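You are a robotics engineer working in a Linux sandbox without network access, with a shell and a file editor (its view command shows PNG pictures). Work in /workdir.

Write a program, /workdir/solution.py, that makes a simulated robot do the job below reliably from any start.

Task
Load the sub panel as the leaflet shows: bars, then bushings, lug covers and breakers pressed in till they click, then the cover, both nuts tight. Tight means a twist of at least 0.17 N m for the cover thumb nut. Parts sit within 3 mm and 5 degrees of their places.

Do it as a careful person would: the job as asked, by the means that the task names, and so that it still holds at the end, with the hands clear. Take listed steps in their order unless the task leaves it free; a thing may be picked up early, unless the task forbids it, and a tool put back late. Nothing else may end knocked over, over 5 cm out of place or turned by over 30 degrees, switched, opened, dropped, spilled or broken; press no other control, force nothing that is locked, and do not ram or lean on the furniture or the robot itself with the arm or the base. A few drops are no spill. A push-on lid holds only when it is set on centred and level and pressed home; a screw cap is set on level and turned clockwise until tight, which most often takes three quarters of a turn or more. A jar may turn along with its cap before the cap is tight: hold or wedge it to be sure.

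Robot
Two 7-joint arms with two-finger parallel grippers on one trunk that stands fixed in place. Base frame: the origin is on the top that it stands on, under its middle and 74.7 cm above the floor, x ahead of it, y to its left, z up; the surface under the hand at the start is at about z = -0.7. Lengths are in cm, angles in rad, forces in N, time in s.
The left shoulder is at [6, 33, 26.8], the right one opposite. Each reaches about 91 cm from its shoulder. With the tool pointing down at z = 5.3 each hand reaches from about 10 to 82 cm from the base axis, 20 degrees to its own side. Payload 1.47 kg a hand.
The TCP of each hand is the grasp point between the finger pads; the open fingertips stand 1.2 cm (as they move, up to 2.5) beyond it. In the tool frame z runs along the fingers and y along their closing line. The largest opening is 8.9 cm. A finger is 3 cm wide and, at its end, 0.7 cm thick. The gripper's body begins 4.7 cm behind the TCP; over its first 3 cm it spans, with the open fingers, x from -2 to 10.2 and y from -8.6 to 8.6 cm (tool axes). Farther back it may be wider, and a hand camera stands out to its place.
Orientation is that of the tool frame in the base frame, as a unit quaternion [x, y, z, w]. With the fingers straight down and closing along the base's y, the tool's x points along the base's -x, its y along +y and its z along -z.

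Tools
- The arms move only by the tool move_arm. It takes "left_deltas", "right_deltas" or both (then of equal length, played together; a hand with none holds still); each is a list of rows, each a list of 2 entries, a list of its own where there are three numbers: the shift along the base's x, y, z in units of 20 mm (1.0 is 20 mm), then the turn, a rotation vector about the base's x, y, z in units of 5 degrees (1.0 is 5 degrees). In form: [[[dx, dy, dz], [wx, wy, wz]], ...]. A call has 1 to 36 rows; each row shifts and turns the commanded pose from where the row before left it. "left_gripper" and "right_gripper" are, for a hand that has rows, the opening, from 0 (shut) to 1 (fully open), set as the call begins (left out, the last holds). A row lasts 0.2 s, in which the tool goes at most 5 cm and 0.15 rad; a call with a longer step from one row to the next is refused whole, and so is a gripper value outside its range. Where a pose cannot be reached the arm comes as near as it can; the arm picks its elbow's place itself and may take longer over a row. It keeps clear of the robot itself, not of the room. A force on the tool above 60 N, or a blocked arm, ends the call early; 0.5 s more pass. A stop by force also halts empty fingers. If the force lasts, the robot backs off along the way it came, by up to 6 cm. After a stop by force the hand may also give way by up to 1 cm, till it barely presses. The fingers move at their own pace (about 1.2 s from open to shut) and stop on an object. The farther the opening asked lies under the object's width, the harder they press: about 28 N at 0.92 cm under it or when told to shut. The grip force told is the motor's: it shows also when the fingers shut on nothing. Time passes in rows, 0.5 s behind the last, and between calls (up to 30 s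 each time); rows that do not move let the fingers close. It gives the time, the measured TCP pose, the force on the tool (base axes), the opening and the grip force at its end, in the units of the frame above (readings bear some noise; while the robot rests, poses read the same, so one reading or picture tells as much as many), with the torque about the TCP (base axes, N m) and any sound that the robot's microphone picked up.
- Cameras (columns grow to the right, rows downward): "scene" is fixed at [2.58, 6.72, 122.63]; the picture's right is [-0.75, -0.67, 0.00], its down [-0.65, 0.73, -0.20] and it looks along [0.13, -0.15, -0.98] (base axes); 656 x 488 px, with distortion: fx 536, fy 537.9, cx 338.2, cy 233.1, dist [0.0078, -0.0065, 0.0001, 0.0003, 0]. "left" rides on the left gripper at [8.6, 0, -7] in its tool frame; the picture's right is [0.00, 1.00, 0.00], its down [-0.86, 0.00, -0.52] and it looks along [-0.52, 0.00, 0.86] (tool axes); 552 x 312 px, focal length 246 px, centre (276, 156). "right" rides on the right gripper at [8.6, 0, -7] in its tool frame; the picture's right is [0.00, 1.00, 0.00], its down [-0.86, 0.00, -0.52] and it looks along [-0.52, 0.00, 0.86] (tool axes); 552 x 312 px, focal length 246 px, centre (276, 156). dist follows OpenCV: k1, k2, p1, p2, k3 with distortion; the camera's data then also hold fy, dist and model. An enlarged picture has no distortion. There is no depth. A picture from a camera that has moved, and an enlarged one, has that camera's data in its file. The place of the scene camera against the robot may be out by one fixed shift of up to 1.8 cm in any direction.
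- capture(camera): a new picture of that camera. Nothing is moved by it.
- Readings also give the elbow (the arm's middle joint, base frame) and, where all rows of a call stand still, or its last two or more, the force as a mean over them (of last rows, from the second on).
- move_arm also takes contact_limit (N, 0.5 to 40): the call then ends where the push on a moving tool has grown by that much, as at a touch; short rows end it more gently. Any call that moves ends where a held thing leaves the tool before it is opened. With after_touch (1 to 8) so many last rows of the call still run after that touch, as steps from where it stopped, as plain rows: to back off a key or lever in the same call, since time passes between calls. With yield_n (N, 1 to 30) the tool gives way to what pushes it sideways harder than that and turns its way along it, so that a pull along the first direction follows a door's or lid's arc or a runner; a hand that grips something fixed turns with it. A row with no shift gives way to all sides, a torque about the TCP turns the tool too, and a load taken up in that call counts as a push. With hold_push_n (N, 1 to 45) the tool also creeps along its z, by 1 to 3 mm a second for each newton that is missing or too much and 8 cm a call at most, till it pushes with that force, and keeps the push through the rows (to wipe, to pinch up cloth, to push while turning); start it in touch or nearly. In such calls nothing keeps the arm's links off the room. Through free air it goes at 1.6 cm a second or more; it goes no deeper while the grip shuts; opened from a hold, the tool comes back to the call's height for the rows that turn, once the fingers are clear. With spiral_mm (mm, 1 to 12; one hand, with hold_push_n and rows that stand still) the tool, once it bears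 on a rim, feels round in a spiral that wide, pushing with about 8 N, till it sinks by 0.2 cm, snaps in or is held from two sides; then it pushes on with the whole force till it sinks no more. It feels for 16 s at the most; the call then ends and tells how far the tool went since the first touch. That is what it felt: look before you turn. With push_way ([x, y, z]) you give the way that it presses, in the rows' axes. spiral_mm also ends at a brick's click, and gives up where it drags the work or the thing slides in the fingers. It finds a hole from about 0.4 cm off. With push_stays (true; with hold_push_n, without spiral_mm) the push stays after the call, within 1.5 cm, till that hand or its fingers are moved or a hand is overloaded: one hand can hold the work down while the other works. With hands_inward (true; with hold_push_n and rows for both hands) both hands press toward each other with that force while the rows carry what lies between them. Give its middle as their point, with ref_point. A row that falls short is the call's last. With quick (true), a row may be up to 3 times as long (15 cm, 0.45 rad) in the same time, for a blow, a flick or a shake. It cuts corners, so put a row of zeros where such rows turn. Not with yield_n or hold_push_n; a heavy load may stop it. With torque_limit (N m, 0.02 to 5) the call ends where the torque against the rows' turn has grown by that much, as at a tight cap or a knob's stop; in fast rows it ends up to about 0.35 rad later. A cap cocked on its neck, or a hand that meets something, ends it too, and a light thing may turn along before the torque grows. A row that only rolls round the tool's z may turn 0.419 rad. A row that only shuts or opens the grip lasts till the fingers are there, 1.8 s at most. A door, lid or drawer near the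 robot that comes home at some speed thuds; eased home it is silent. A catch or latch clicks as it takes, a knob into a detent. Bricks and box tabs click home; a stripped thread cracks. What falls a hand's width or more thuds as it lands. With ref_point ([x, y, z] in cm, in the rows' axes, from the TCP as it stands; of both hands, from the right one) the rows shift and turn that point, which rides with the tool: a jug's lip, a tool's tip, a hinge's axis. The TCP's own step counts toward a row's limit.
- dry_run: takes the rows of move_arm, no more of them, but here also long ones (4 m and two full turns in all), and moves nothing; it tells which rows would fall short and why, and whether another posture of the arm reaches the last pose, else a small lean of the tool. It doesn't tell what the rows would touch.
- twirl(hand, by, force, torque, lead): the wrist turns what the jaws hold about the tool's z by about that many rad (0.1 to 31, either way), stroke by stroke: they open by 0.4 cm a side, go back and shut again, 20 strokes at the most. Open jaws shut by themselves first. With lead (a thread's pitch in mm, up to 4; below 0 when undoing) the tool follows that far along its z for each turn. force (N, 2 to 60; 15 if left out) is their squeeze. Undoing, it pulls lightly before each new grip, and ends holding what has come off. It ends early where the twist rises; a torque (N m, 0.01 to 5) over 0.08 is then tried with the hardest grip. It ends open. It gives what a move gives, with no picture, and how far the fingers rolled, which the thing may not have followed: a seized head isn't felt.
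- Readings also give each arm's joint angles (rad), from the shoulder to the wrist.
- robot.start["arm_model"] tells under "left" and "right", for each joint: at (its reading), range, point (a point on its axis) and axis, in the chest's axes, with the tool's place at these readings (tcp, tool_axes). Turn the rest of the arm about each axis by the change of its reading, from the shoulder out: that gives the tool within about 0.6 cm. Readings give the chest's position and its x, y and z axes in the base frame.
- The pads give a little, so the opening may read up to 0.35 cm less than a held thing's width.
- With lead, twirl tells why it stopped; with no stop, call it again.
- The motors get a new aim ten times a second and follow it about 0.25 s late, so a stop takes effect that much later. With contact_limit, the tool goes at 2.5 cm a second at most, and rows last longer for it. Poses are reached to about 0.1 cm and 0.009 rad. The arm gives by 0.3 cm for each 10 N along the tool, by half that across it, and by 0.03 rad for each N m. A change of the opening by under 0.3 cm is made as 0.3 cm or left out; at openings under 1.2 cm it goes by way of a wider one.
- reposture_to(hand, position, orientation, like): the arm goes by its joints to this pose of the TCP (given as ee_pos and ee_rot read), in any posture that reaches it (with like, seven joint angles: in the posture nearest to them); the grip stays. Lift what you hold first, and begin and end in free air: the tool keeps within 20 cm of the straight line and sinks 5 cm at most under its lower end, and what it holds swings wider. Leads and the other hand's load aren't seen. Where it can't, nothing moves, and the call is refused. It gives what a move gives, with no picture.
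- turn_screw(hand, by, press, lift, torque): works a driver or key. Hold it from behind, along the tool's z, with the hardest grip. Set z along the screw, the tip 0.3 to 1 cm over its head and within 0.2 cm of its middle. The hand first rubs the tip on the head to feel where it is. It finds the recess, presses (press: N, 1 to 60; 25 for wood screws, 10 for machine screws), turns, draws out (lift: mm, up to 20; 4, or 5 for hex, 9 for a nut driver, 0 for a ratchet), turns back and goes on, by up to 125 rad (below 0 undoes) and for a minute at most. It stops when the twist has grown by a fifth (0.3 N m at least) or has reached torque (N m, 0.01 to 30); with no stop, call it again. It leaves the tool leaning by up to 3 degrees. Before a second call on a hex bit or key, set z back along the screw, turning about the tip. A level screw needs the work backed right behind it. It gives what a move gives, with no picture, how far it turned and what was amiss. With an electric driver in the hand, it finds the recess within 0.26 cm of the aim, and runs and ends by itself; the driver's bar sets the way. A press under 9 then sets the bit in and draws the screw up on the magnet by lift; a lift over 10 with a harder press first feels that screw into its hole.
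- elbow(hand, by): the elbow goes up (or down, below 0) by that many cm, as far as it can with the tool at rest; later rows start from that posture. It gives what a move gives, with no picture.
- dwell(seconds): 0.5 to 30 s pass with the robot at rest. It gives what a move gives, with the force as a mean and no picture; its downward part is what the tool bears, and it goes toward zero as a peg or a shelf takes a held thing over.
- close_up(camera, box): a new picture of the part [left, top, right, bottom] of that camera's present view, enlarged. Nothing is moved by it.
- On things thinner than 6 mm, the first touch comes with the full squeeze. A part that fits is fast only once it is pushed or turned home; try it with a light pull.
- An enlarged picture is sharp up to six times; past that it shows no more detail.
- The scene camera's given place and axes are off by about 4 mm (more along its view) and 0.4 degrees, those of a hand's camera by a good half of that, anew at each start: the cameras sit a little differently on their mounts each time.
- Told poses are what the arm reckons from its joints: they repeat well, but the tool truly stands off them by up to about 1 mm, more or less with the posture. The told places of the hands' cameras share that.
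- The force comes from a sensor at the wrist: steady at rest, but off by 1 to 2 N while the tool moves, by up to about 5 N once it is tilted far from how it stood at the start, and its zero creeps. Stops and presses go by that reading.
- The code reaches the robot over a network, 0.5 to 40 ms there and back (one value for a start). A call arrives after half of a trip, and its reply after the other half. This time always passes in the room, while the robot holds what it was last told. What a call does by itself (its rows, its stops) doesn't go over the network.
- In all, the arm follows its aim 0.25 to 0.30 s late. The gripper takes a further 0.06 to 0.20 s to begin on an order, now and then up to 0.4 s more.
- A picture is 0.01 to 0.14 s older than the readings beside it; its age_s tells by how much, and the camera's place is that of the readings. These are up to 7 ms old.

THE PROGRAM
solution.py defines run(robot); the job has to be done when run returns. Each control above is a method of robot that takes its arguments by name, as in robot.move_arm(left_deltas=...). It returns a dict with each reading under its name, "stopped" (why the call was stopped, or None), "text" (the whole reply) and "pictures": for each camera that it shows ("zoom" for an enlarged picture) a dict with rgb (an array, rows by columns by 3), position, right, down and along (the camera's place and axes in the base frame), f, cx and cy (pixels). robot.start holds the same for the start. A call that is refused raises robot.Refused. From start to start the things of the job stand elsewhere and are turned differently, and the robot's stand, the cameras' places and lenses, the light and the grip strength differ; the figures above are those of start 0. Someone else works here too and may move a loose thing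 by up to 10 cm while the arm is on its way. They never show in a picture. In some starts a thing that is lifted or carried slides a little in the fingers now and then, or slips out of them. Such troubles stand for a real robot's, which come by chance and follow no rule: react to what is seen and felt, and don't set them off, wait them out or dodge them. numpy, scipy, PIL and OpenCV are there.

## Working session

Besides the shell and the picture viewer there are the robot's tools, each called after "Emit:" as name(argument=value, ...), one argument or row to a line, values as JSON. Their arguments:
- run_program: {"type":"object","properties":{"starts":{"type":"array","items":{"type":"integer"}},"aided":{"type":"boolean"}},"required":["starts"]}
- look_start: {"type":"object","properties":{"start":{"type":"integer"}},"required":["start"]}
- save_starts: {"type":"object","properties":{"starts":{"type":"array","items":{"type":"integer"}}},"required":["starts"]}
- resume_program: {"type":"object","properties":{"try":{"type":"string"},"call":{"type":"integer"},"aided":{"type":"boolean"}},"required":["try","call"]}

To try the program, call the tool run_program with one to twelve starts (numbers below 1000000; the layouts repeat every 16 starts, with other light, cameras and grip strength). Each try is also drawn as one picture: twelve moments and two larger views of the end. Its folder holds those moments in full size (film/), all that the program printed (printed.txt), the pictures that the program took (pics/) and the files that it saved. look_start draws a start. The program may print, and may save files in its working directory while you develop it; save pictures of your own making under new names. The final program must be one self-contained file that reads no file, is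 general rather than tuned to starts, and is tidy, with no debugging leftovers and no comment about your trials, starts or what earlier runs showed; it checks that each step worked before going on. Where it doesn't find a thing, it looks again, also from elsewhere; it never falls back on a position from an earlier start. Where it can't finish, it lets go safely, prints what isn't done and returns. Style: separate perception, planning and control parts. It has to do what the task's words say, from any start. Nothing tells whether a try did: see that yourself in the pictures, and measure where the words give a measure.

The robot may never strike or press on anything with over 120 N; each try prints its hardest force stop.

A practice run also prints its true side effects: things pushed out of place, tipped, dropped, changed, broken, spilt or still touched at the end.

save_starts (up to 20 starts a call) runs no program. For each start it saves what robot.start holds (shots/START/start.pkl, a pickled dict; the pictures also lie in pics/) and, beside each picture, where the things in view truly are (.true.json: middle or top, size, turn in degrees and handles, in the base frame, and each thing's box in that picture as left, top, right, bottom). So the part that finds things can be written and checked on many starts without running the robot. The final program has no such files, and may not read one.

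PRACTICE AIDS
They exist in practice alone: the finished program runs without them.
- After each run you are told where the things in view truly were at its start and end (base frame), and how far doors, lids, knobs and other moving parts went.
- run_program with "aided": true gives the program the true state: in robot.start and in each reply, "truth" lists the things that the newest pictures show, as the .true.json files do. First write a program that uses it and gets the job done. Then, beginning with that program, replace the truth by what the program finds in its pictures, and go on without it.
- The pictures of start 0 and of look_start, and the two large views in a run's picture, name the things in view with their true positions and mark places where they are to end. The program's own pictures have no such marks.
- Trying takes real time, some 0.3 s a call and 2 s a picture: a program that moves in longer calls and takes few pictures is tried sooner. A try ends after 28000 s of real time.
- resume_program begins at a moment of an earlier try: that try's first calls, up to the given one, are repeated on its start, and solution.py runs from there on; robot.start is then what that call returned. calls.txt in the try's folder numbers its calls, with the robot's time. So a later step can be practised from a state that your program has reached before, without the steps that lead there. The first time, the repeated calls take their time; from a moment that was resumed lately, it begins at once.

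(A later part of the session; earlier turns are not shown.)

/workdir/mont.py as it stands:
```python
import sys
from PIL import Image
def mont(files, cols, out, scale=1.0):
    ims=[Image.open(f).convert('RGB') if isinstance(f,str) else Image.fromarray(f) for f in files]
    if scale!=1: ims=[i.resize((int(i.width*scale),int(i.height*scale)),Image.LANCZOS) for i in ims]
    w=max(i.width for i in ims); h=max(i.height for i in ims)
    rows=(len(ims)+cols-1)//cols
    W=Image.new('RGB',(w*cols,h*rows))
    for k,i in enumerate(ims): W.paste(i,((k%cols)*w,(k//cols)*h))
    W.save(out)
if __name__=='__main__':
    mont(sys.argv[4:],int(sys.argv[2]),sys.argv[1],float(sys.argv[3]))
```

```bash
cd /workdir && cat src/d_motion.py src/e_grasp.py
```

```text
# =============================================================================
# Planning: the arms' postures and paths
# =============================================================================

class Chain:
    """Kinematics and outline of one arm; every method takes stacks of postures."""

    def __init__(self, start, name):
        model = start["arm_model"][name]
        chest = shift(*start["chest position"])
        chest[:3, :3] = np.transpose(start["chest axes"])
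        self.points = moved(chest, np.array(model["point"], float))
        self.axes = np.array(model["axis"]) @ chest[:3, :3].T
        self.axes /= length(self.axes)[:, None]
        self.limits = np.array(model["range"], float)
        self.shoulder = self.points[0].copy()
        self.side = np.sign(self.shoulder[1])
        tool = shift(*model["tcp"])
        tool[:3, :3] = Rotation.from_matrix(np.transpose(model["tool_axes"])).as_matrix()
        undo = self.frames(-np.array([model["at"]]), reverse=True)[0]
        self.straight_tool = undo[7] @ chest @ tool
        self.points = np.array([moved(undo[k], self.points[k:k + 1])[0] for k in range(7)])
        self.axes = np.array([undo[k, :3, :3] @ self.axes[k] for k in range(7)])
        self._fill_with_balls()

    def _fill_with_balls(self):
        balls = []
        for link, a, b, radius in LINKS:
            for share in np.linspace(0, 1, int(length(np.subtract(b, a)) / 3.5) + 2):
                centre = np.add(a, share * np.subtract(b, a)) * (1, -self.side, 1)
                balls.append((link, *(centre + self.shoulder), radius))
        hand = ([(0, y, z, 4.0) for y in (-2, 2) for z in (-7.5, -12.5)]
                + [(0, y, -6, 2.2) for y in (-6.5, 6.5)] + [(0, y, -1, 2.6) for y in (-4, 0, 4)]
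                + [(-4.5, 0, -9.8, 2.6), (9.2, 0, -8.2, 2.2), (5.5, 0, -10.2, 1.6)])
        for *centre, radius in hand:
            balls.append((7, *moved(self.straight_tool, np.array([centre]))[0], radius))
        balls = np.array(balls)
        self.links, self.centres, self.radii = balls[:, 0].astype(int), balls[:, 1:4], balls[:, 4]
        a, b = self.links[:, None], self.links[None, :]
        self.pairs = np.nonzero(((a <= 1) & (b >= 4)) | ((a <= 3) & (b >= 6))
                                | ((a == 2) & (b == 5)) | ((a == 4) & (b == 7)))

    def frames(self, postures, reverse=False):
        """How each link has moved from its place in the straight arm: (n, 8, 4, 4)."""
        frames = np.tile(np.eye(4), (len(postures), 8, 1, 1))
        for k, (axis, point) in enumerate(zip(self.axes, self.points)):
            cross = np.cross(np.eye(3), axis)
            angle = postures[:, k, None, None]
            step = frames[:, 7].copy()
            step[:, :3, :3] += np.sin(angle) * cross + (1 - np.cos(angle)) * (cross @ cross)
            step[:, :3, 3] = point - step[:, :3, :3] @ point
            if reverse:
                step = frames[:, k] @ step @ inverse(frames[:, k])
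            frames[:, k + 1] = step @ frames[:, k] if reverse else frames[:, k] @ step
        return frames

    def tool(self, postures):
        return self.frames(postures)[:, 7] @ self.straight_tool

    def jacobian(self, frames):
        """Tool motion for each joint, with 20 cm counted like one radian."""
        axes = np.einsum("nkij,kj->nki", frames[:, :7, :3, :3], self.axes)
        points = np.einsum("nkij,kj->nki", frames[:, :7, :3, :3], self.points)
        tcp = (frames[:, 7] @ self.straight_tool)[:, None, :3, 3]
        arms = tcp - points - frames[:, :7, :3, 3]
        return np.concatenate([np.cross(axes, arms) / 20, axes], 2).transpose(0, 2, 1)

    def follow(self, postures, poses, steps=5, frozen=()):
        """The postures that least joint motion leads to, and whether they reach the poses."""
        postures = postures.copy()
        for step in range(steps + 1):
            frames = self.frames(postures)
            error = gap(frames[:, 7] @ self.straight_tool, poses) / (20, 20, 20, 1, 1, 1)
            if step == steps:
                break
            jacobian = self.jacobian(frames)
            jacobian[:, :, list(frozen)] = 0
            damping = (1e-4 + 0.05 * (error ** 2).sum(1))[:, None, None] * np.eye(6)
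            back = jacobian.transpose(0, 2, 1)
            change = back @ np.linalg.solve(jacobian @ back + damping, error[..., None])
            postures += change[..., 0]
        return postures, length(error) < 2e-3

    def postures_for(self, poses):
        """Postures that reach the poses, and the number of the pose that each reaches."""
        swings = np.array([0, -0.5, 0.5, -1.0, 1.0, -1.6, 0, -0.9, 0.9])
        flips = np.array([0, 0, 0, 0, 0, 0, 1, 1, 1])
        owner = np.repeat(np.arange(len(poses)), len(swings))
        swings, flips = np.tile(swings, len(poses)), np.tile(flips, len(poses))
        wrist = poses[owner, :3, 3] - 25 * poses[owner, :3, 2] - self.shoulder
        reach = np.clip(length(wrist), 20, 62)
        seeds = np.zeros((len(owner), 7))
        seeds[:, 0] = -self.side * np.arctan2(wrist[:, 1], wrist[:, 0]) - swings
        seeds[:, 1] = np.interp(reach, (20, 40, 62), (-0.6, 0.1, 1.0))
        seeds[:, 2] = swings
        seeds[:, 3] = np.interp(reach, (20, 40, 62), (2.6, 1.9, 0.8))
        seeds[:, 4] = np.pi * flips
        seeds[:, 5] = np.where(flips, -0.6, 1.0)
        wanted = np.swapaxes(self.tool(seeds)[:, :3, :3], 1, 2) @ poses[owner, :3, :3]
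        seeds[:, 6] = -self.side * np.arctan2(wanted[:, 1, 0] - wanted[:, 0, 1],
                                              wanted[:, 0, 0] + wanted[:, 1, 1])
        postures, good = self.follow(seeds, poses[owner], 14, frozen=[2])
        postures[:, ::2] = (postures[:, ::2] + np.pi) % (2 * np.pi) - np.pi
        good &= self.slack(postures) > 0.08
        return postures[good], owner[good]

    def slack(self, postures):
        """How far the postures stay from the nearest joint stop."""
        return np.minimum(postures - self.limits[:, 0], self.limits[:, 1] - postures).min(-1)

    def balls(self, postures):
        frames = self.frames(postures)[:, self.links]
        return np.einsum("nkij,kj->nki", frames[..., :3, :3], self.centres) + frames[..., :3, 3]

    def self_clearance(self, balls):
        a, b = self.pairs
        balls = balls.astype(np.float32)
        return (length(balls[:, a] - balls[:, b]) - self.radii[a] - self.radii[b]).min(1)

    def awkwardness(self, postures):
        """Low for postures far from the stops, with the elbow up and the tool nimble."""
        frames = self.frames(postures)
        elbow = moved(frames[:, 3], self.points[3:4])[:, 0] - self.shoulder
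        jacobian = self.jacobian(frames)
        nimble = np.sqrt(np.abs(np.linalg.eigvalsh(jacobian @ jacobian.transpose(0, 2, 1))[:, 0]))
        return (12 * np.maximum(0, 0.5 - self.slack(postures)) + 0.1 * (30 - elbow[:, 2])
                + 20 * np.maximum(0, 0.3 - nimble) + 0.3 * np.abs(postures[:, 2])
                + 0.2 * np.abs(postures[:, 4]))


class Space:
    """The room as one arm meets it: things to keep clear of, and the other arm."""

    def __init__(self, chain, obstacles, other_balls, other_radii):
        self.chain, self.obstacles = chain, obstacles
        self.other_balls, self.other_radii = other_balls.astype(np.float32), other_radii

    def _from_other_arm(self, points, radii):
        flat = points.reshape(-1, 3).astype(np.float32)
        square = ((flat ** 2).sum(1)[:, None] + (self.other_balls ** 2).sum(1)
                  - 2 * flat @ self.other_balls.T)
        apart = (np.sqrt(np.maximum(square, 0)) - self.other_radii).min(1)
        return (apart.reshape(points.shape[:2]) - radii).min(1)

    def link_clearance(self, postures):
        """Room round the arm's links; the hand counts only against the robot itself."""
        chain = self.chain
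        balls = chain.balls(postures)
        links = (chain.links >= 2) & (chain.links < 7)
        room = (self.obstacles.distance(balls[:, links], 12) - chain.radii[links]).min(1)
        return np.minimum.reduce([room, chain.self_clearance(balls) + 1.0,
                                  self._from_other_arm(balls, chain.radii) - 1.5])

    def clearance(self, postures, cargo):
        """Room round the whole arm; cargo holds points of hand and load, in the tool frame."""
        points = moved(self.chain.tool(postures), cargo)
        own = self.chain.balls(postures)[:, self.chain.links <= 4]
        tips = points[:, ::7]
        apart = length(tips[:, :, None] - own[:, None]) - self.chain.radii[self.chain.links <= 4]
        return np.minimum.reduce([self.link_clearance(postures), apart.min((1, 2)),
                                  self.obstacles.distance(points, 4).min(1),
                                  self._from_other_arm(points, 0.0) - 1.5])

    def tracks(self, paths, near=None):
        """Ways to lead the tool along paths of poses (n, steps, 4, 4), the best first.

        Each is (cost, number of the path, postures along it).
        """
        postures, owner = self.chain.postures_for(paths[:, -1])
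        if not len(owner):
            return []
        track = [postures]
        good = np.ones(len(owner), bool)
        for step in range(paths.shape[1] - 2, -1, -1):
            postures, reached = self.chain.follow(postures, paths[owner, step])
            good &= reached & (self.chain.slack(postures) > 0.08)
            track.insert(0, postures)
        track, owner = np.stack(track, 1)[good], owner[good]
        if not len(owner):
            return []
        flat = track.reshape(-1, 7)
        room = self.link_clearance(flat).reshape(len(owner), -1).min(1)
        cost = (self.chain.awkwardness(flat).reshape(len(owner), -1).max(1)
                + 0.6 * np.maximum(0, 4.5 - room))
        if near is not None:
            cost += 0.3 * length(track[:, 0] - near)
        return [(cost[k], owner[k], track[k]) for k in np.argsort(cost) if room[k] > 1.0]

    def _stepping_stones(self, start, goal, cargo, margin, scatter):
        between = start + np.linspace(0, 1, 5)[:, None] * (goal - start)
        stones = []
        for height in (5, 12, 22):
            poses = shift(z=height) @ self.chain.tool(between)
            postures, reached = self.chain.follow(between, poses, 10)
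            stones.append(postures[reached])
        stones = np.concatenate(stones + [between])
        extra = stones[RANDOM.integers(len(stones), size=120)] + RANDOM.normal(0, scatter, (120, 7))
        stones = np.concatenate([stones, extra])
        stones = stones[self.chain.slack(stones) > 0.08]
        return stones[self.clearance(stones, cargo) > margin][:70]

    def route(self, start, goal, cargo, margin=2.5):
        """Postures to pass on a clear way from start to goal, the goal included."""
        ends = self.clearance(np.array([start, goal]), cargo)

        def is_clear(a, b):
            count = int(np.abs(b - a).max() / 0.05) + 2
            line = a + np.linspace(0, 1, count)[:, None] * (b - a)
            tcp = self.chain.tool(np.concatenate([line, [start, goal]]))[:, :3, 3]
            need = np.minimum(margin, np.min([ends[k] - 0.3 + 0.1 * length(tcp[:-2] - tcp[k - 2])
                                              for k in (0, 1)], axis=0))
            return bool((self.clearance(line, cargo) > need).all())

        if is_clear(start, goal):
            return [goal]
        for scatter in (0.3, 0.6, 0.9):
            nodes = [start, goal, *self._stepping_stones(start, goal, cargo, margin, scatter)]
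            queue, done, checks = [(0.0, 0.0, [0])], set(), 0
            while queue and checks < 250:
                _, spent, path = heapq.heappop(queue)
                if path[-1] in done:
                    continue
                checks += 1
                if len(path) > 1 and not is_clear(nodes[path[-2]], nodes[path[-1]]):
                    continue
                if path[-1] == 1:
                    return [nodes[k] for k in path[1:]]
                done.add(path[-1])
                for k in set(range(len(nodes))) - done:
                    cost = spent + 0.3 + length(nodes[k] - nodes[path[-1]])
                    guess = cost + 1.5 * length(nodes[k] - goal) + 0.3 * (k != 1)
                    heapq.heappush(queue, (guess, cost, path + [k]))
        raise Trouble("no clear way for the arm")


def looking(eye, target, rolls=range(0, 360, 30)):
    """Tool poses whose camera stands at the eye and looks at the target."""
    along = np.subtract(target, eye) / length(np.subtract(target, eye))
    right = np.cross((1, 0, 0), along)
    camera = shift(*eye)
    camera[:3, :3] = np.transpose([right, np.cross(along, right), along * length(right)])
    camera[:3, :3] /= length(right)
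    return np.array([camera @ turn("z", roll) @ inverse(CAMERA) for roll in rolls])


# =============================================================================
# Planning: grips, and moves of parts
# =============================================================================

RISE = 9.0      # a hand comes straight down on a part, and lifts it, by this much
UP = np.array([0.0, 0.0, 1.0])
STEEPEST = np.cos(np.radians(61))


@dataclass(frozen=True, eq=False)
class Grip:
    tool: np.ndarray    # in the part's frame
    width: float
    cost: float


@dataclass
class Reach:
    """A way for a hand to come down on a part that is, or is to be, at a pose."""

    cost: float
    pose: np.ndarray
    posture: np.ndarray     # with the tool raised


@dataclass
class Move:
    """One hand takes a part and brings it to its seat, or to a better place on the table."""

    hand: object
    grip: Grip
    take: Reach
    leave: Reach
    seats: bool

    @property
    def cost(self):
        return self.grip.cost + self.take.cost + self.leave.cost


@lru_cache(maxsize=None)
def seating_grips(kind):
    width = 2 * kind.faces[0].halves[0, 1]
    return [Grip(shift(x, y, z) @ turn("y", 180 + lean) @ turn("z", roll) @ shift(z=-fingertip(width)),
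                 width, abs(x) + abs(lean) / 10)
            for x, y, z in kind.holds for lean in kind.leans
            for roll in ((0, 180) if kind.folds in (1, 2) else (0,))]


def pressing_grips(kind):
    """Ways to set the shut fingertips on the middle of a part's top."""
    top = kind.middle @ kind.middle @ turn("y", 180)
    return [Grip(top @ turn("x", lean) @ shift(0, -0.6 * np.sign(lean), -fingertip(0)), 0, abs(lean) / 8)
            for lean in (0, -8, 8, -15, 15)]


@lru_cache(maxsize=None)
def carrying_grips(kind):
    """Grips from all sides that give the pads enough to hold, the firmest first."""
    grips = []
    for face in kind.faces:
        frame, half, is_round = next(face.solids())
        width, spans = 2 * half[1], (0.4 if is_round else half[0], half[2])
        x, z = (a.ravel() for a in np.meshgrid(*[stations(h + 0.1, 0.2) for h in spans]))
        for pitch in range(0, 360, 15):
            facing = turn("y", pitch)
            patch = moved(inverse(facing), np.stack([x, 0 * x, z], 1))
            for aside, depth in itertools.product(np.arange(-9, 10) * 0.7, (0.7, 1.1, 1.6, 2.2, 3.0)):
                under = patch[np.abs(patch[:, 0] - aside) < 1.5]
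                if not len(under) or depth > np.ptp(under[:, 2]) + 0.8:
                    continue
                tip = under[:, 2].min() + depth
                held = under[under[:, 2] < tip]
                area = 4 * np.prod(spans) * len(held) / len(patch)
                lever = length(moved(frame @ facing, held).mean(0) - kind.middle[:3, 3])
                if area > 0.55:
                    tool = frame @ facing @ shift(aside, 0, tip - fingertip(width))
                    cost = (3 + 0.8 * lever) / min(area, 5) + 0.1 * abs(aside - held[:, 0].mean())
                    grips += [Grip(tool @ turn("z", roll), width, cost) for roll in (0, 180)]
    return sorted(grips, key=lambda grip: grip.cost)


@lru_cache(maxsize=None)
def spares_part(kind, grip):
    """Whether the shut fingers touch nothing of the part but the face that they hold."""
    points = moved(grip.tool, fingers_shape(grip.width + 0.4).skin(0.4))
    return kind.shape.distance(points, 1).min() > 0.15


def jaw_opening(width, in_panel=False):
    """How far the fingers are open beside a part."""
    return round(min(OPEN, width + (0.4 if in_panel else 1.0)), 1)


def cargo_points(opening, load=Shape()):
    """Points all over a hand and what it holds, in the tool's frame."""
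    points = gripper_points(round(opening, 1))[::3]
    return np.concatenate([points, load.skin(1.5)]) if len(load.poses) else points


class Planner:
    """Chooses hands, grips and postures; the idle arm is taken to be parked."""

    def __init__(self, hands, scene):
        self.hands, self.scene, self.parked = hands, scene, {}
        for hand in hands:
            poses = np.array([shift(22, 62 * hand.chain.side, 36) @ turn("z", roll) @ turn("y", 180)
                              for roll in range(0, 360, 45)])
            postures, _ = hand.chain.postures_for(poses)
            self.parked[hand] = postures[np.argmin(hand.chain.awkwardness(postures))]

    def space(self, hand, but=None, as_it_stands=False):
        other = next(h for h in self.hands if h is not hand)
        posture = other.posture if as_it_stands else self.parked[other]
        return Space(hand.chain, self.scene.room(but), other.chain.balls(posture[None])[0],
                     other.chain.radii)

    def viewpoint(self, hand, eye, target):
        """A posture from which the hand's camera looks at the target, or None."""
        space = self.space(hand)
        for _, _, track in space.tracks(looking(eye, target)[:, None], hand.posture):
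            if space.clearance(track, cargo_points(hand.opening))[0] > 2.5:
                return track[0]
        return None

    def elbow_room(self, part, tools, width, in_panel):
        """How far the gripper stays from all but the part, at each of the tool poses."""
        points = moved(tools, gripper_points(jaw_opening(width, in_panel), 0.35 if in_panel else 0.7))
        near = (self.scene.obstacles(part) + COLUMNS).near(tools[:, :3, 3].mean(0), 22)
        tips = moved(tools, fingers_shape(width).skin(3.0))[..., 2].min(1)
        lowest = np.minimum(points[..., 2].min(1) - 0.1, tips) - self.scene.table
        return np.where(lowest > 0.25, near.distance(points, 1.5).min(1), -1)

    def reaches(self, hand, part, grip, poses, margin=0.3, in_panel=False):
        """The hand's best way to each of the part's poses that it can reach with the grip."""
        tools = poses @ grip.tool
        usable = np.flatnonzero((tools[:, 2, 2] < -STEEPEST) & (np.abs(tools[:, 2, 1]) < 0.3)
                                & (length(tools[:, :3, 3] - hand.chain.shoulder) < 88))
        if in_panel:
            case = CASE.at(self.scene.panel)
            usable = usable[[not case.hides((tools[k] @ CAMERA)[:3, 3], poses[k, None, :3, 3] + 0.5 * UP)[0]
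                             for k in usable]]
        if len(usable):
            room = self.elbow_room(part, tools[usable], grip.width, in_panel)
            usable, room = usable[room > margin], room[room > margin]
        if not len(usable):
            return []
        paths = np.stack([raised(tools[usable], h) for h in (RISE, RISE / 2, 0)], 1)
        best = {}
        for cost, k, track in self.space(hand, part).tracks(paths):
            best.setdefault(k, Reach(cost + 2 / (room[k] + 0.15), poses[usable[k]], track[0]))
        return sorted(best.values(), key=lambda reach: reach.cost)

    def direct_moves(self, part, pose, placings):
        """Moves that would bring the part from a pose straight to its seat."""
        return [Move(hand, grip, take, leave, True) for hand, grip, leave in placings
                for take in self.reaches(hand, part, grip, pose @ part.kind.spins)[:1]]

    def free_spots(self, part, hands):
        """Open places on the table that the hands all reach, the handiest first."""
        scene = self.scene
        x, y = np.meshgrid(np.arange(12, 66, 2.0), np.arange(-70, 71, 2.0))
        spots = np.stack([x.ravel(), y.ravel(), np.full(x.size, scene.table)], 1)
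        near = scene.obstacles(part) + COLUMNS
        size = length(part.kind.shape.skin(1.0)[:, :2]).max()
        room, headroom = (near.distance(spots + (0, 0, z), 15) for z in (1, 10))
        stretch = np.max([np.abs(length((spots - h.chain.shoulder)[:, :2]) - 42) for h in hands], 0)
        cost = (0.6 * np.maximum(0, size + 7 - room) + 0.3 * np.maximum(0, 12 - headroom)
                + 0.3 * np.maximum(0, stretch - 12) + 0.02 * length(spots - part.middle)
                + 0.03 * length(spots - scene.panel[:3, 3]))
        cost[(room < size + 1.5) | (stretch > 28) | (scene.top.distance(spots) > -12)] = np.inf
        for _ in range(8):
            if np.isfinite(cost.min()):
                spot = spots[np.argmin(cost)]
                cost[length(spots - spot) < 7] = np.inf
                yield shift(*spot)

    def takings(self, hand, part, lying):
        """Grips with which the hand can lift the part, and put it down in another attitude."""
        found, taken = [], set()
        for grip in carrying_grips(part.kind):
            tool = lying @ grip.tool
            way = (grip.width, *grip.tool[:3, :3].round(2).ravel())
            if (way not in taken and tool[2, 2] < -STEEPEST and abs(tool[2, 1]) < 0.1
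                    and (part.pose @ part.kind.spins @ grip.tool)[:, 2, 2].min() < -STEEPEST
                    and moved(tool, cargo_points(jaw_opening(grip.width)))[:, 2].min() > 0.4):
                for take in self.reaches(hand, part, grip, part.pose @ part.kind.spins)[:1]:
                    if spares_part(part.kind, grip):
                        found.append((grip, take))
                        taken.add(way)
        return sorted(found, key=lambda f: f[0].cost + f[1].cost)[:4]

    def staging_move(self, part, placings):
        """A move to an open place, in the attitude nearest to upright that can be had."""
        kind, seaters = part.kind, list(dict.fromkeys(hand for hand, _, _ in placings))
        attitudes = sorted((rest @ twin for rest in kind.rests for twin in kind.twins),
                           key=lambda a: (-round(a[2, 2]), -a[2, :3] @ part.pose[2, :3]))
        for attitude in attitudes:
            if attitude[2, 2] < part.pose[2, 2] - 0.5:
                break
            lying, moves = kind.lying(attitude), []
            for hand in self.hands:
                takings = self.takings(hand, part, lying)
                partners = {hand} if hand in seaters or attitude[2, 2] < 0.5 else {hand, *seaters}
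                for spot in self.free_spots(part, partners) if takings else ():
                    goals = np.array([spot @ turn("z", a) @ lying for a in range(0, 360, 30)])
                    options = [Move(hand, grip, take, leave, False) for grip, take in takings
                               for leave in self.reaches(hand, part, grip, goals, 0.8)[:3]]
                    move = next((m for m in sorted(options, key=lambda m: m.cost) if attitude[2, 2] < 0.5
                                 or self.direct_moves(part, m.leave.pose, placings)), None)
                    if move:
                        moves.append(move)
                        break
            if moves:
                return min(moves, key=lambda move: move.cost)
        raise Trouble(f"no hand can get hold of the {kind.name}")

    def move(self, part, seat):
        """The next move on the part's way to its seat."""
        goals = self.scene.panel @ raised(seat.pose, seat.proud) @ part.kind.spins
        placings = [(hand, grip, leave) for hand in self.hands for grip in seating_grips(part.kind)
                    for leave in self.reaches(hand, part, grip, goals, 0.1, True)[:1]]
        if not placings:
            raise Trouble(f"no hand reaches the seat of the {part.kind.name}")
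        moves = self.direct_moves(part, part.pose, placings) if part.pose[2, 2] > 0.95 else []
        return min(moves, key=lambda move: move.cost) if moves else self.staging_move(part, placings)

    def pressing(self, part):
        """A hand, a posture over the part and a pose of the tool to press it home with."""
        poses = np.array([part.pose @ turn("z", a) for a in range(0, 360, 10)])
        options = [Move(hand, grip, reach, reach, True) for hand in self.hands
                   for grip in pressing_grips(part.kind)
                   for reach in self.reaches(hand, part, grip, poses, 0.25, True)]
        if not options:
            raise Trouble(f"no hand can press on the {part.kind.name}")
        best = min(options, key=lambda m: m.cost + length(m.take.posture - m.hand.posture))
        return best.hand, best.take.posture, best.take.pose @ best.grip.tool
```

```bash
cd /workdir && cat src/f_control.py src/g_skills.py src/h_job.py
```

```text
# =============================================================================
# Control: the hands and their cameras
# =============================================================================

GIVE = np.array([0.017, 0.017, 0.033])  # how far the arm yields, in cm to the newton


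class Rig:
    """The link to the robot, with its newest readings."""

    def __init__(self, robot):
        self.robot, self.reading, self.clicks = robot, robot.start, 0
        self.hands = {name: Hand(self, name) for name in ("left", "right")}

    def call(self, tool, **arguments):
        try:
            reply = getattr(self.robot, tool)(**arguments)
        except self.robot.Refused as refusal:
            raise Trouble(f"{tool} was refused: {refusal}") from None
        if "left_ee_pos" in reply:
            self.reading = reply
        self.clicks += any(line.startswith("heard") and ("snap" in line or "click" in line)
                           for line in reply["text"].splitlines())
        if "left the tool" in (reply.get("stopped") or ""):
            raise Lost("the part slipped out of the fingers")
        return reply

    def other(self, hand):
        return next(h for h in self.hands.values() if h is not hand)


class Hand:
    """One arm with its gripper and camera."""

    def __init__(self, rig, name):
        self.rig, self.name = rig, name
        self.chain = Chain(rig.reading, name)
        self.lens = Lens()

    def read(self, what):
        return np.array(self.rig.reading[f"{self.name}_{what}"], float)

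    @property
    def pose(self):
        pose = shift(*self.read("ee_pos"))
        pose[:3, :3] = Rotation.from_quat(self.read("ee_rot")).as_matrix()
        return pose

    @property
    def posture(self):
        return self.read("joint angles")

    @property
    def opening(self):
        return float(self.read("opening"))

    @property
    def height(self):
        return self.read("ee_pos")[2]

    @property
    def force(self):
        return self.read("wrist_force")

    def play(self, steps, opening=None, **options):
        """Run rows given as shifts in cm and rotation vectors in rad."""
        rows = [[(step[:3] / 2).tolist(), (np.degrees(step[3:]) / 5).tolist()] for step in steps]
        options[f"{self.name}_deltas"] = rows
        if opening is not None:
            options[f"{self.name}_gripper"] = float(np.clip(opening / OPEN, 0, 1))
        return self.rig.call("move_arm", **options)

    def advance(self, goal, pace, **options):
        """Go straight to a pose, at most pace cm a row; tell why it stopped short, if it did."""
        step = gap(self.pose, goal)
        count = int(max(length(step[:3]) / pace, length(step[3:]) / 0.1)) + 1
        for first in range(0, count, 36):
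            stopped = self.play([step / count] * min(36, count - first), **options)["stopped"]
            if stopped:
                return stopped
        return None

    def glide(self, goal, pace=2.0):
        """Go straight to a pose through free air."""
        stopped = self.advance(goal, pace)
        if stopped:
            raise Trouble(f"the {self.name} arm was stopped: {stopped}")

    def align(self, goal):
        """Go to a pose, and make up for what the arm stays off it."""
        for _ in range(3):
            if length(gap(self.pose, goal)[:2]) > 0.03 or abs(gap(self.pose, goal)[2]) > 0.1:
                self.advance(goal, 0.3, contact_limit=8.0)

    def feel(self, goal, limit=6.0, pace=0.15):
        """Go slowly toward a pose till something is in the way; tell how far short it ended."""
        self.advance(goal, pace, contact_limit=limit)
        return self.height - goal[2, 3]

    def bear(self, push, idle):
        """One step toward pushing straight down with a force, and giving way sideways.

        Idle is the force reading in free air. Tells the load that the tool then bears.
        """
        steps = np.zeros((3, 6))
        steps[0, :3] = (self.force - idle - (0, 0, push)) * GIVE
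        self.play(steps)
        return self.force - idle

    def sink(self, goal, idle):
        """Bear down lightly while the tool gets nearer to a pose; tell how far short it stays."""
        heights = [np.inf, np.inf, self.height]
        while heights[-3] - heights[-1] > 0.04 and heights[-1] > goal[2, 3]:
            self.bear(4.0, idle)
            heights.append(self.height)
        return heights[-1] - goal[2, 3]

    def spiral(self):
        self.play(np.zeros((6, 6)), hold_push_n=8, spiral_mm=3, push_way=[0, 0, -1])

    def relax(self, idle):
        for _ in range(5):
            if length(self.force - idle) > 2.5:
                self.bear(0, idle)

    def set_opening(self, opening):
        return self.play([np.zeros(6)], opening)

    def swing(self, posture):
        """Go by the joints to the posture, in stretches short enough to foresee."""
        start = self.posture
        count = int(np.abs((posture - start) * (1, 1, 1, 1, 0.6, 1, 0.3)).max() / 0.9) + 1
        for share in np.arange(1, count + 1) / count:
            step = start + share * (posture - start)
            pose = self.chain.tool(step[None])[0]
            reply = self.rig.call(
                "reposture_to", hand=self.name, position=pose[:3, 3].tolist(), like=step.tolist(),
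                orientation=Rotation.from_matrix(pose[:3, :3]).as_quat().tolist())
            if reply["stopped"]:
                raise Trouble(f"the {self.name} arm was stopped: {reply['stopped']}")

    def picture(self, window=None):
        """A picture of the whole view, or of a window (left, top, right, bottom) of it."""
        if window is None:
            shot = self.rig.call("capture", camera=self.name)["pictures"][self.name]
        else:
            reply = self.rig.call("close_up", camera=self.name, box=[float(w) for w in window])
            shot = reply["pictures"]["zoom"]
        return View(shot, self.lens, self.pose, self.opening)

    def tiles(self):
        """Four enlarged pictures that make up the whole view."""
        return [self.picture((x, y, x + 276, y + 156)) for y in (0, 156) for x in (0, 276)]

    def focus(self, points, margin=1.5):
        """An enlarged picture of the points, with a margin in cm round them."""
        local = moved(inverse(self.pose @ CAMERA), points)
        pixels = (276, 156) + 246 * local[:, :2] / np.maximum(local[:, 2:], 2)
        border = 246 * margin / max(2, local[:, 2].mean())
        low, high = (np.clip(p, 0, (552, 312)) for p in (pixels.min(0) - border, pixels.max(0) + border))
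        size = np.array([552, 312]) * max(1 / 6, *((high - low) / (552, 312)))
        corner = np.clip((low + high - size) / 2, 0, (552, 312) - size)
        return self.picture((*corner, *(corner + size)))


# =============================================================================
# Control: skills
# =============================================================================

class Skills:
    """Carries out what the planner chose, and checks it by sight and touch."""

    def __init__(self, rig, planner, scene):
        self.rig, self.planner, self.scene = rig, planner, scene

    def travel(self, hand, posture, part=None, held=None):
        """Bring an arm to a posture by a clear way; held is the part's pose in the tool frame."""
        load = Shape() if held is None else part.kind.shape.at(held)
        space = self.planner.space(hand, part, as_it_stands=True)
        for stop in space.route(hand.posture, posture, cargo_points(hand.opening, load)):
            hand.swing(stop)

    def park(self, hand):
        if np.abs(hand.posture - self.planner.parked[hand]).max() > 0.1:
            self.travel(hand, self.planner.parked[hand])

    def go(self, hand, posture):
        """Bring an empty hand to a posture, with the other arm out of its way."""
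        self.park(self.rig.other(hand))
        self.travel(hand, posture)

    def aim_camera(self, hand, eye, target):
        """Point the hand's camera at a target; tell whether that could be done."""
        posture = self.planner.viewpoint(hand, eye, target)
        if posture is not None:
            self.go(hand, posture)
        return posture is not None

    def sight(self, hand, part, pose, views):
        """Take one more view of a part that should lie near a pose; give the pose that all show."""
        kind, blockers = part.kind, self.scene.things(part).near(pose[:3, 3], 20)
        views.append(hand.focus(kind.shape.at(pose).skin(1.0), 1.0 if views else 2.0))
        if len(views) > 1:
            return fit(kind.shape, pose, views, (1, 1, 1, 0, 0, 0.1 * (kind.folds > 0)), blockers, 0.25, 0.2)[0]
        seen, edges, colours = judge(kind, pose, views, blockers, trust=0.1 if pose[2, 2] > 0.9 else 1)
        if edges < 0.4 or colours < 0.2:
            raise Lost(f"the {kind.name} is not where it was")
        part.pose = min(seen @ kind.spins, key=lambda p: length(gap(pose, p)[3:]))
        if length(gap(pose, part.pose) * (1, 1, 1, 5, 5, 5)) > 1.2:
            raise Trouble(f"the {kind.name} lies otherwise than was thought")
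        return part.pose if kind.folds else shift(*gap(pose, seen)[:3]) @ pose

    def pick(self, part, move):
        """Grip and lift the part; give its pose in the tool frame."""
        hand, grip, pose, views = move.hand, move.grip, move.take.pose, []
        hand.set_opening(jaw_opening(grip.width))
        self.go(hand, move.take.posture)
        for height in (4.5, 0):
            pose = self.sight(hand, part, pose, views)
            hand.glide(raised(pose @ grip.tool, height + 3.5))
            if hand.feel(raised(pose @ grip.tool, height), pace=0.4) > 0.3:
                hand.glide(raised(hand.pose, RISE - height))
                raise Lost(f"the fingers met something on their way to the {part.kind.name}")
        hand.align(pose @ grip.tool)
        hand.set_opening(max(0, grip.width - 1.2))
        held = inverse(hand.pose) @ self.sight(hand, part, pose, views)
        hand.glide(raised(hand.pose, RISE))
        if abs(hand.opening - grip.width + 0.1) > 0.35:
            raise Lost(f"the grip on the {part.kind.name} failed")
        return twist(gap(SAME, held @ grip.tool) * (1, 0, 1, 0, 1, 0)) @ inverse(grip.tool)

    def set_down(self, hand, part, held, reach):
        self.travel(hand, reach.posture, part, held)
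        hand.glide(raised(reach.pose, 2.0) @ inverse(held))
        hand.feel(raised(reach.pose, -0.5) @ inverse(held), 4.0)
        part.pose = reach.pose
        hand.set_opening(jaw_opening(hand.opening))
        hand.glide(raised(hand.pose, RISE))

    def measure(self, hand, part, held, goal):
        """How the part sits in the fingers and where its seat is, seen from one posture."""
        scene, shape, pose = self.scene, part.kind.shape, hand.pose @ held
        view = hand.focus(shape.at(pose).skin(1.0), 1.0)
        pose, support = find_in_hand(part.kind, pose, view, scene.things(part).near(pose[:3, 3], 20))
        if support < 0.3:
            raise Misfit(f"the {part.kind.name} does not show in the fingers as it should")
        loaded = PANEL + union(p.shape for p in scene.parts if p.seated).at(inverse(scene.panel))
        view = hand.focus(shape.at(goal).skin(1.0), 5.0)
        panel, support = fit(loaded, scene.panel, [view], (0.2, 0.2, 0.2, 0, 0, 0),
                             shape.at(pose).grown(0.15), 0.3, 0.25)
        if support > 0.3:
            goal = panel @ inverse(scene.panel) @ goal
        return inverse(hand.pose) @ pose, goal

    def find_way_in(self, hand, goal, lead):
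        """Lower the tool lightly toward a pose, and feel round about it till the part goes in.

        Gives the force reading of the free tool.
        """
        for along in (0, -0.12, 0.12):
            aim = shift(*goal[:2, 0] * along) @ goal
            hand.align(raised(aim, lead + 0.3))
            idle = hand.force
            hand.feel(raised(aim, -0.2), 3.0, 0.06)
            if hand.sink(goal, idle) > lead / 2:
                hand.spiral()
            if hand.sink(goal, idle) < lead / 2:
                return idle
            hand.relax(idle)
            hand.glide(raised(hand.pose, 0.5))
        raise Misfit("the part does not go into its seat")

    def press(self, hand, lowest, idle):
        """Push down harder and harder, till something clicks or the tool is at its lowest."""
        clicks, load = self.rig.clicks, 0.0
        for _ in range(16):
            if self.rig.clicks == clicks and load < 47 and hand.height > lowest:
                load = hand.bear(min(load + 8, 51), idle)[2]

    def press_home(self, part):
        """Press on a part that stands in its seat with the shut fingertips."""
        hand, posture, tool = self.planner.pressing(part)
        hand.set_opening(0)
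        self.go(hand, posture)
        hand.glide(raised(tool, RISE - 1))
        hand.feel(raised(tool, 1.0), pace=0.4)
        idle = hand.force
        if hand.feel(raised(tool, -0.3), 4.0) < 0.9:
            self.press(hand, tool[2, 3] - 0.5, idle)
            hand.relax(idle)
        hand.glide(raised(hand.pose, RISE))

    def insert(self, part, move, held, seat):
        hand, clicks = move.hand, self.rig.clicks
        goal = raised(move.leave.pose, -seat.proud)
        aside = shift(*self.scene.panel[:3, 0] * seat.aside)
        self.travel(hand, move.leave.posture, part, held)
        hand.glide(aside @ raised(goal, RISE) @ inverse(held))
        if hand.feel(aside @ raised(goal, seat.lead + 1.0) @ inverse(held), 6.0, 0.4) > 0.5:
            raise Misfit(f"the {part.kind.name} met something above its seat")
        seen, goal = self.measure(hand, part, held, goal)
        slip = gap(held @ move.grip.tool, seen @ move.grip.tool)
        if length(slip[:3]) > 0.25 or length(slip[3:]) > 0.1:
            raise Misfit(f"the {part.kind.name} has moved in the fingers")
        idle = self.find_way_in(hand, goal @ inverse(seen), seat.lead)
        if seat.clicks and self.rig.clicks == clicks:
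            self.press(hand, (goal @ inverse(seen))[2, 3] - 0.3, idle)
        hand.relax(idle)
        hand.set_opening(jaw_opening(move.grip.width, True))
        hand.glide(raised(hand.pose, RISE))
        part.pose = goal
        if seat.clicks and self.rig.clicks == clicks:
            self.press_home(part)
        part.seated = True


# =============================================================================
# The job
# =============================================================================

# Places over its own half of the table from which each hand takes the first pictures.
LOOKOUTS = ((16, 62), (48, 60), (52, 30), (20, 16))


class Job:
    def __init__(self, robot):
        self.rig = Rig(robot)
        self.hands = list(self.rig.hands.values())
        self.scene = Scene()
        self.planner = Planner(self.hands, self.scene)
        self.skills = Skills(self.rig, self.planner, self.scene)

    def look_around(self, hand, stations):
        views = []
        for eye, target in stations:
            if self.skills.aim_camera(hand, eye, target):
                views += hand.tiles()
        return views

    def survey(self):
        """Find the panel, true the cameras on it, then find all else on the table."""
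        scene, views = self.scene, []
        scene.strays = box((-10, 90), 120, (-5, 11)) + box((49, 90), 120, (0, 28))
        for hand in self.hands[::-1]:
            side = hand.chain.side
            views += self.look_around(hand, [((x, y * side, 47), (0.7 * x + 9.6, 0.9 * y * side, 0))
                                             for x, y in (*LOOKOUTS, (34 - 14 * side, 0))])
            hand.lens.learn_colours(views)
        panel, support = find_panel(TableMap(views, scene.table, (-8, -60), (60, 60), 0.5))
        if support < 0.25:
            raise Trouble("the panel was not found")
        stations = [self.look_around(hand, [moved(panel, np.array([(x, y, 38), (0, 0, 4)]))])
                    for hand in self.hands for x, y in ((-18, 0), (0, 10), (18, 0), (0, -10))]
        scene.panel = calibrate(panel, [station for station in stations if station])
        views = sum(stations, views)
        scene.table = scene.panel[2, 3]
        chart = TableMap(views, scene.table, (-12, -110), (90, 110), 0.5)
        scene.top = chart.table_top()
        leaflet = find_leaflet(chart, scene.footprints())
        if leaflet is not None:
            scene.fixtures = LEAFLET.at(leaflet)
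        cover = find_cover(chart, scene.footprints())
        if cover is not None:
            scene.parts.append(Part(COVER, cover))
            scene.fixtures += box(14, 7.5, (-3, -0.1)).at(cover)
        chart = TableMap(views, scene.table, (-8, -85), (72, 85), 0.25)
        self.note_parts(chart)
        scene.strays = chart.unexplained(scene.footprints(), scene.top)
        for patch in scene.strays.poses:
            if scene.missing():
                self.search(patch[:3, 3])
        scene.strays = chart.unexplained(scene.footprints(), scene.top)

    def note_parts(self, chart):
        wanted = [kind for kind in self.scene.missing() if kind is not COVER]
        self.scene.parts += [Part(*found) for found in find_parts(chart, wanted, self.scene.footprints())]

    def search(self, place):
        """Look from several sides at the table round a place, for the parts that are missing."""
        target, views = np.append(place[:2], self.scene.table), []
        stations = [(target + (x, y, 32), target) for x, y in ((-12, 0), (0, 12), (12, 0), (0, -12))]
        for hand in sorted(self.hands, key=lambda h: abs(length((target - h.chain.shoulder)[:2]) - 35)):
            if len(views) < 12:
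                views += self.look_around(hand, stations)
        self.note_parts(TableMap(views, self.scene.table, place[:2] - 24, place[:2] + 24, 0.2))

    def install(self, seat):
        """Bring a part to its seat, by way of other places on the table where it has to."""
        scene, skills = self.scene, self.skills
        for _ in range(6):
            part = scene.loose(seat.kind)[0]
            move = self.planner.move(part, seat)
            hand = move.hand
            try:
                held = skills.pick(part, move)
                if move.seats:
                    return skills.insert(part, move, held, seat)
                skills.set_down(hand, part, held, move.leave)
            except Misfit as trouble:
                print(trouble)
                hand.glide(raised(hand.pose, RISE))
                skills.set_down(hand, part, held, move.take)
            except Lost as trouble:
                print(trouble)
                scene.parts.remove(part)
                hand.set_opening(OPEN)
                self.search(hand.pose[:3, 3])
            except Trouble as trouble:
                print(trouble)
        raise Trouble(f"the {seat.kind.name} could not be seated")
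```

```bash
cd /workdir; cat dev/lg.py dev/sh.py dev/lib.py dev/t_plan.py dev/t_det.py
```

```text
import sys,re,glob
t=open(glob.glob(f'/workdir/runs/{sys.argv[1]}*/log.txt')[0]).read(); h=sys.argv[2]; a,b=int(sys.argv[3]),int(sys.argv[4])
for blk in re.split(r'\n(?=\d+ [a-z_]+ \{)',t):
    n=int(blk.split()[0])
    if a<=n<=b:
        g=lambda k:(re.search(h+'_'+k+r': (.*)',blk) or [0,''])[1].replace(' ','')
        head=blk.split('\n')[0]; head=re.sub(r"'(position|like|orientation|box)': \[.*?\],? ?",'',head).replace("'",'')
        print(head[:60],g('ee_pos'),'F',g('wrist_force'),'T',g('wrist_torque'),g('opening'),g('grip_force'),*[l[:90] for l in blk.split('\n') if 'heard' in l or l.startswith('stopped')])
from lib import *
V=shots(sys.argv[1]); D=load(glob.glob(f'/workdir/runs/{sys.argv[1]}*/shots.pkl')[0]); ims=[]
for i in map(int,sys.argv[2:]):
    items=[(PANEL if n=='panel' else K[n].shape,T) for n,T in D[i].get('fits',[])]
    im=overlay(V[i],items,union(s.at(T) for s,T in items if s is not PANEL).grown(-0.03),1,0.2); cv2.putText(im,str(i),(4,14),0,0.5,(255,255,0),1); ims.append(im)
while len(ims)%min(3,len(ims)): ims.append(ims[0]*0)
c=min(3,len(ims)); cv2.imwrite('/workdir/pics/a.png',np.vstack([np.hstack(ims[k:k+c]) for k in range(0,len(ims),c)])[...,::-1])
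import sys,glob,pickle,time,json
sys.path.insert(0,'/workdir'); sys.path.insert(0,'/workdir/dev')
for _f in sorted(glob.glob('/workdir/src/[a-z]*.py')):
    exec(compile(open(_f).read(),_f,'exec'),globals())
from mont import mont
np.set_printoptions(precision=3,suppress=True,linewidth=170)
def load(f): return pickle.load(open(f,'rb'))
def tool_of(st,h):
    T=shift(*st[h+'_ee_pos']); T[:3,:3]=Rotation.from_quat(st[h+'_ee_rot']).as_matrix(); return T
def views_of(L,fixes):
    out=[]
    for p in L:
        h=p['cam']; v=View(p,fixes[h],tool_of(p['st'],h),p['st'][h+'_opening']); v.tag=p.get('tag'); v.hand=h; v.st=p['st']; out.append(v)
    return out
def overlay(v,items,blockers=Shape(),s=2,spacing=0.25,crop=None):
    im=cv2.resize(v.rgb,None,fx=s,fy=s,interpolation=cv2.INTER_CUBIC)
    for shape,pose in items:
        p,t=visible_edges(v,shape,pose,blockers,spacing)
        if not len(p): continue
        uv,n=edge_normals(v,moved(pose,p),t@pose[:3,:3].T)
        m,c=nearest_edges(v,uv,n,2)
        for q,mm,cc in zip(uv,m,c):
            x,y=((q+0.5)*s-0.5).round().astype(int)
            cv2.circle(im,(int(x),int(y)),1,(0,255,0) if abs(mm)<1 and cc>0.5 else (255,0,255),-1)
    return im
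def p6(T): return np.r_[T[:3,3],np.degrees(Rotation.from_matrix(T[:3,:3]).as_rotvec())]

def survey(s):
    fx={'left':Lens(),'right':Lens()}
    V=views_of(load(f'/workdir/data/survey{s}.pkl'),fx)
    for l in fx.values(): l.learn_colours([v for v in V if v.tag=='survey'])
    tr={(t['name'],tuple(t['centre'])):t for v in V for t in v.st.get('truth',[])}
    return V,fx,list(tr.values())
def shots(run):
    out=[]
    for d in load(glob.glob(f'/workdir/runs/{run}*/shots.pkl')[0]):
        l=Lens(); l.fix,l.table,l.grey=d['fix'],d['table'],d['grey']; v=View(d['shot'],l,d['tool'],d['opening']); v.call=d['call']; v.opening=d['opening']; out.append(v)
    return out
K={s.kind.name:s.kind for s in SEATS}
def scene_ck(f):
    d=load(f); S=Scene(d['table'],Shape(**d['top']),d['panel'],Shape(**d['fixtures']),Shape(**d['strays']),[Part(K[n],T,s) for n,T,s in d['parts']]); return S
def rect(v,pose,z,xr,yr,ppc=60):
    x,y=np.meshgrid(np.arange(*xr,1/ppc),np.arange(yr[1],yr[0],-1/ppc))
    return sample(v.rgb,v.project(moved(pose,np.stack([x,y,0*x+z],-1).reshape(-1,3))).reshape(*x.shape,2))
from lib import *
cal=load('/workdir/data/cal.pkl')
NAME={'neutral bar':'silver neutral bar','ground bar':'copper ground bar','60 A breaker':'black double breaker','30 A breaker':'gray double breaker','20 A breaker':'gray single breaker','15 A breaker':'black single breaker','GFI breaker':'white single breaker','bushing':'black cable bushing','lug cover':'yellow lug cover','thumb nut':'cover thumb nut','cover':'gray panel cover'}
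K={s.kind.name:s.kind for s in SEATS}
st0=load('/workdir/shots/0/start.pkl')
class R: start=st0
def scene_of(s):
    sc=load(f'/workdir/data/scene{s}.pkl'); P=sc['P']
    L=load(f'/workdir/data/survey{s}.pkl')
    tr=list({(t['name'],tuple(t['centre'])):t for p in L for t in p['st'].get('truth',[])}.values())
    S=Scene(P[2,3],box((-8,76),(P[1,3]-75,P[1,3]+75),500),P,LEAFLET.at(sc['L']))
    for t in tr:
        if t['name'] not in NAME.values(): continue
        k=K[[n for n in NAME if NAME[n]==t['name']][0]]
        c=[T for n,T in sc['parts'] if n==k.name and length((T@k.middle)[:2,3]-t['centre'][:2])<1.5]
        if c and (t['tilt']==90 or k is COVER): T=c[0]
        else: T=shift(*t['centre'][:2],P[2,3])@turn('z',heading(c[0]) if c else t['yaw'])@k.lying(ON_SIDE if t['tilt']==90 else SAME)
        S.parts.append(Part(k,T))
        if k is COVER: S.fixtures=S.fixtures+box(14,7,(-2,-0.1)).at(T)
    return S
if __name__=='__main__':
  for s in map(int,sys.argv[1:]):
    S=scene_of(s); rig=Rig(R); pl=Planner(list(rig.hands.values()),S); out=[]; t0=time.time()
    for seat in SEATS:
        c=S.loose(seat.kind)
        if not c: out.append('?'); continue
        part=c[0]; txt=seat.kind.name[:3].replace(' ','')+':'
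        try:
            for i in range(4):
                m=pl.move(part,seat); tilt=np.degrees(np.arccos(-(m.take.pose@m.grip.tool)[2,2].clip(-1,1)))
                txt+='%s%s%.0f '%(m.hand.name[0].upper(),'' if m.seats else '(w%.0f t%.0f)'%(m.grip.width,tilt),m.cost)
                part.pose=m.leave.pose
                if m.seats: break
        except Trouble as e: txt+='!!'+str(e)[:14]
        part.pose=S.panel@seat.pose; part.seated=True; out.append(txt.strip())
    print(s,'y%.0f'%S.panel[1,3],'t%.0f'%(time.time()-t0),'|'.join(out),flush=True)
from lib import *
cal=load('/workdir/data/cal.pkl')
NAME={'neutral bar':'silver neutral bar','ground bar':'copper ground bar','60 A breaker':'black double breaker','30 A breaker':'gray double breaker','20 A breaker':'gray single breaker','15 A breaker':'black single breaker','GFI breaker':'white single breaker','bushing':'black cable bushing','lug cover':'yellow lug cover','thumb nut':'cover thumb nut','cover':'gray panel cover'}
KINDS=[NEUTRAL_BAR,GROUND_BAR,BUSHING,BUSHING,LUG_COVER,LUG_COVER,NUT,NUT]+[BREAKERS[w[0]] for w in WAYS]
import lib
_s=sightings
def sightings(*a):
    f=_s(*a); SIGHT.extend(f); return f
lib.sightings=sightings
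for s in map(int,sys.argv[1:]):
    V,fx,tr=survey(s); P,f=cal[s]; SIGHT=[]
    for h in fx: fx[h].fix=f[h]
    if s==27: continue
    t0=time.time()
    known=MAST+PLATES+COLUMNS+(box(15.25,8.75,(0,RIM))+BATTENS).at(P)
    M=TableMap(V,P[2,3],(-10,-95),(82,100),0.5)
    Lf=find_leaflet(M,known); t1=time.time()
    t=[t for t in tr if t['name']=='leaflet'][0]
    e=p6(inverse(shift(t['centre'][0],t['centre'][1],P[2,3])@turn('z',t['yaw']+90)@shift(x=-9.55))@Lf)[[0,1,5]] if Lf is not None else None
    known=known+(box((0,19.5),21,(0,3))).at(Lf)
    C=find_cover(M,known); t2=time.time()
    known=known+box(15.55,9.05,(-2,0.5)).at(C)
    M=TableMap(V,P[2,3],(-6,-85),(72,80),0.25)
    found=find_parts(M,KINDS,known)+[(COVER,C)]
    err=[];bad=[]
    for k,T in found:
        c=(T@k.middle)[:3,3]; t=min([t for t in tr if t['name']==NAME[k.name]],key=lambda t:length(t['centre']-c)); d=c-t['centre']; err.append(d)
        tilt=np.degrees(np.arccos(np.clip(T[2,2],-1,1)))
        if length(d)>0.35 or abs(tilt-t['tilt'])>2: bad.append((k.name,d.round(2),round(tilt),t['tilt']))
    fs=[min([x[0] for x in SIGHT if x[2] is T]) for k,T in found[:-1]]
    rej=[(round(x[0],2),x[1].name) for x in SIGHT if not any(length((x[2]@x[1].middle)[:2,3]-(T@k.middle)[:2,3])<1 and k is x[1] for k,T in found)]
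    print(s,'leaf',e,'n',len(found),'rms',np.sqrt(np.mean(np.square(err),0)).round(2),bad,'min',round(min(fs),2),found[np.argmin(fs)][0].name,'rej',sorted(rej)[::-1][:2],'t %.0f %.0f %.0f'%(t1-t0,t2-t1,time.time()-t2))
    pickle.dump(dict(P=P,L=Lf,parts=[(k.name,T) for k,T in found],st=V[0].st),open(f'/workdir/data/scene{s}.pkl','wb'))
```

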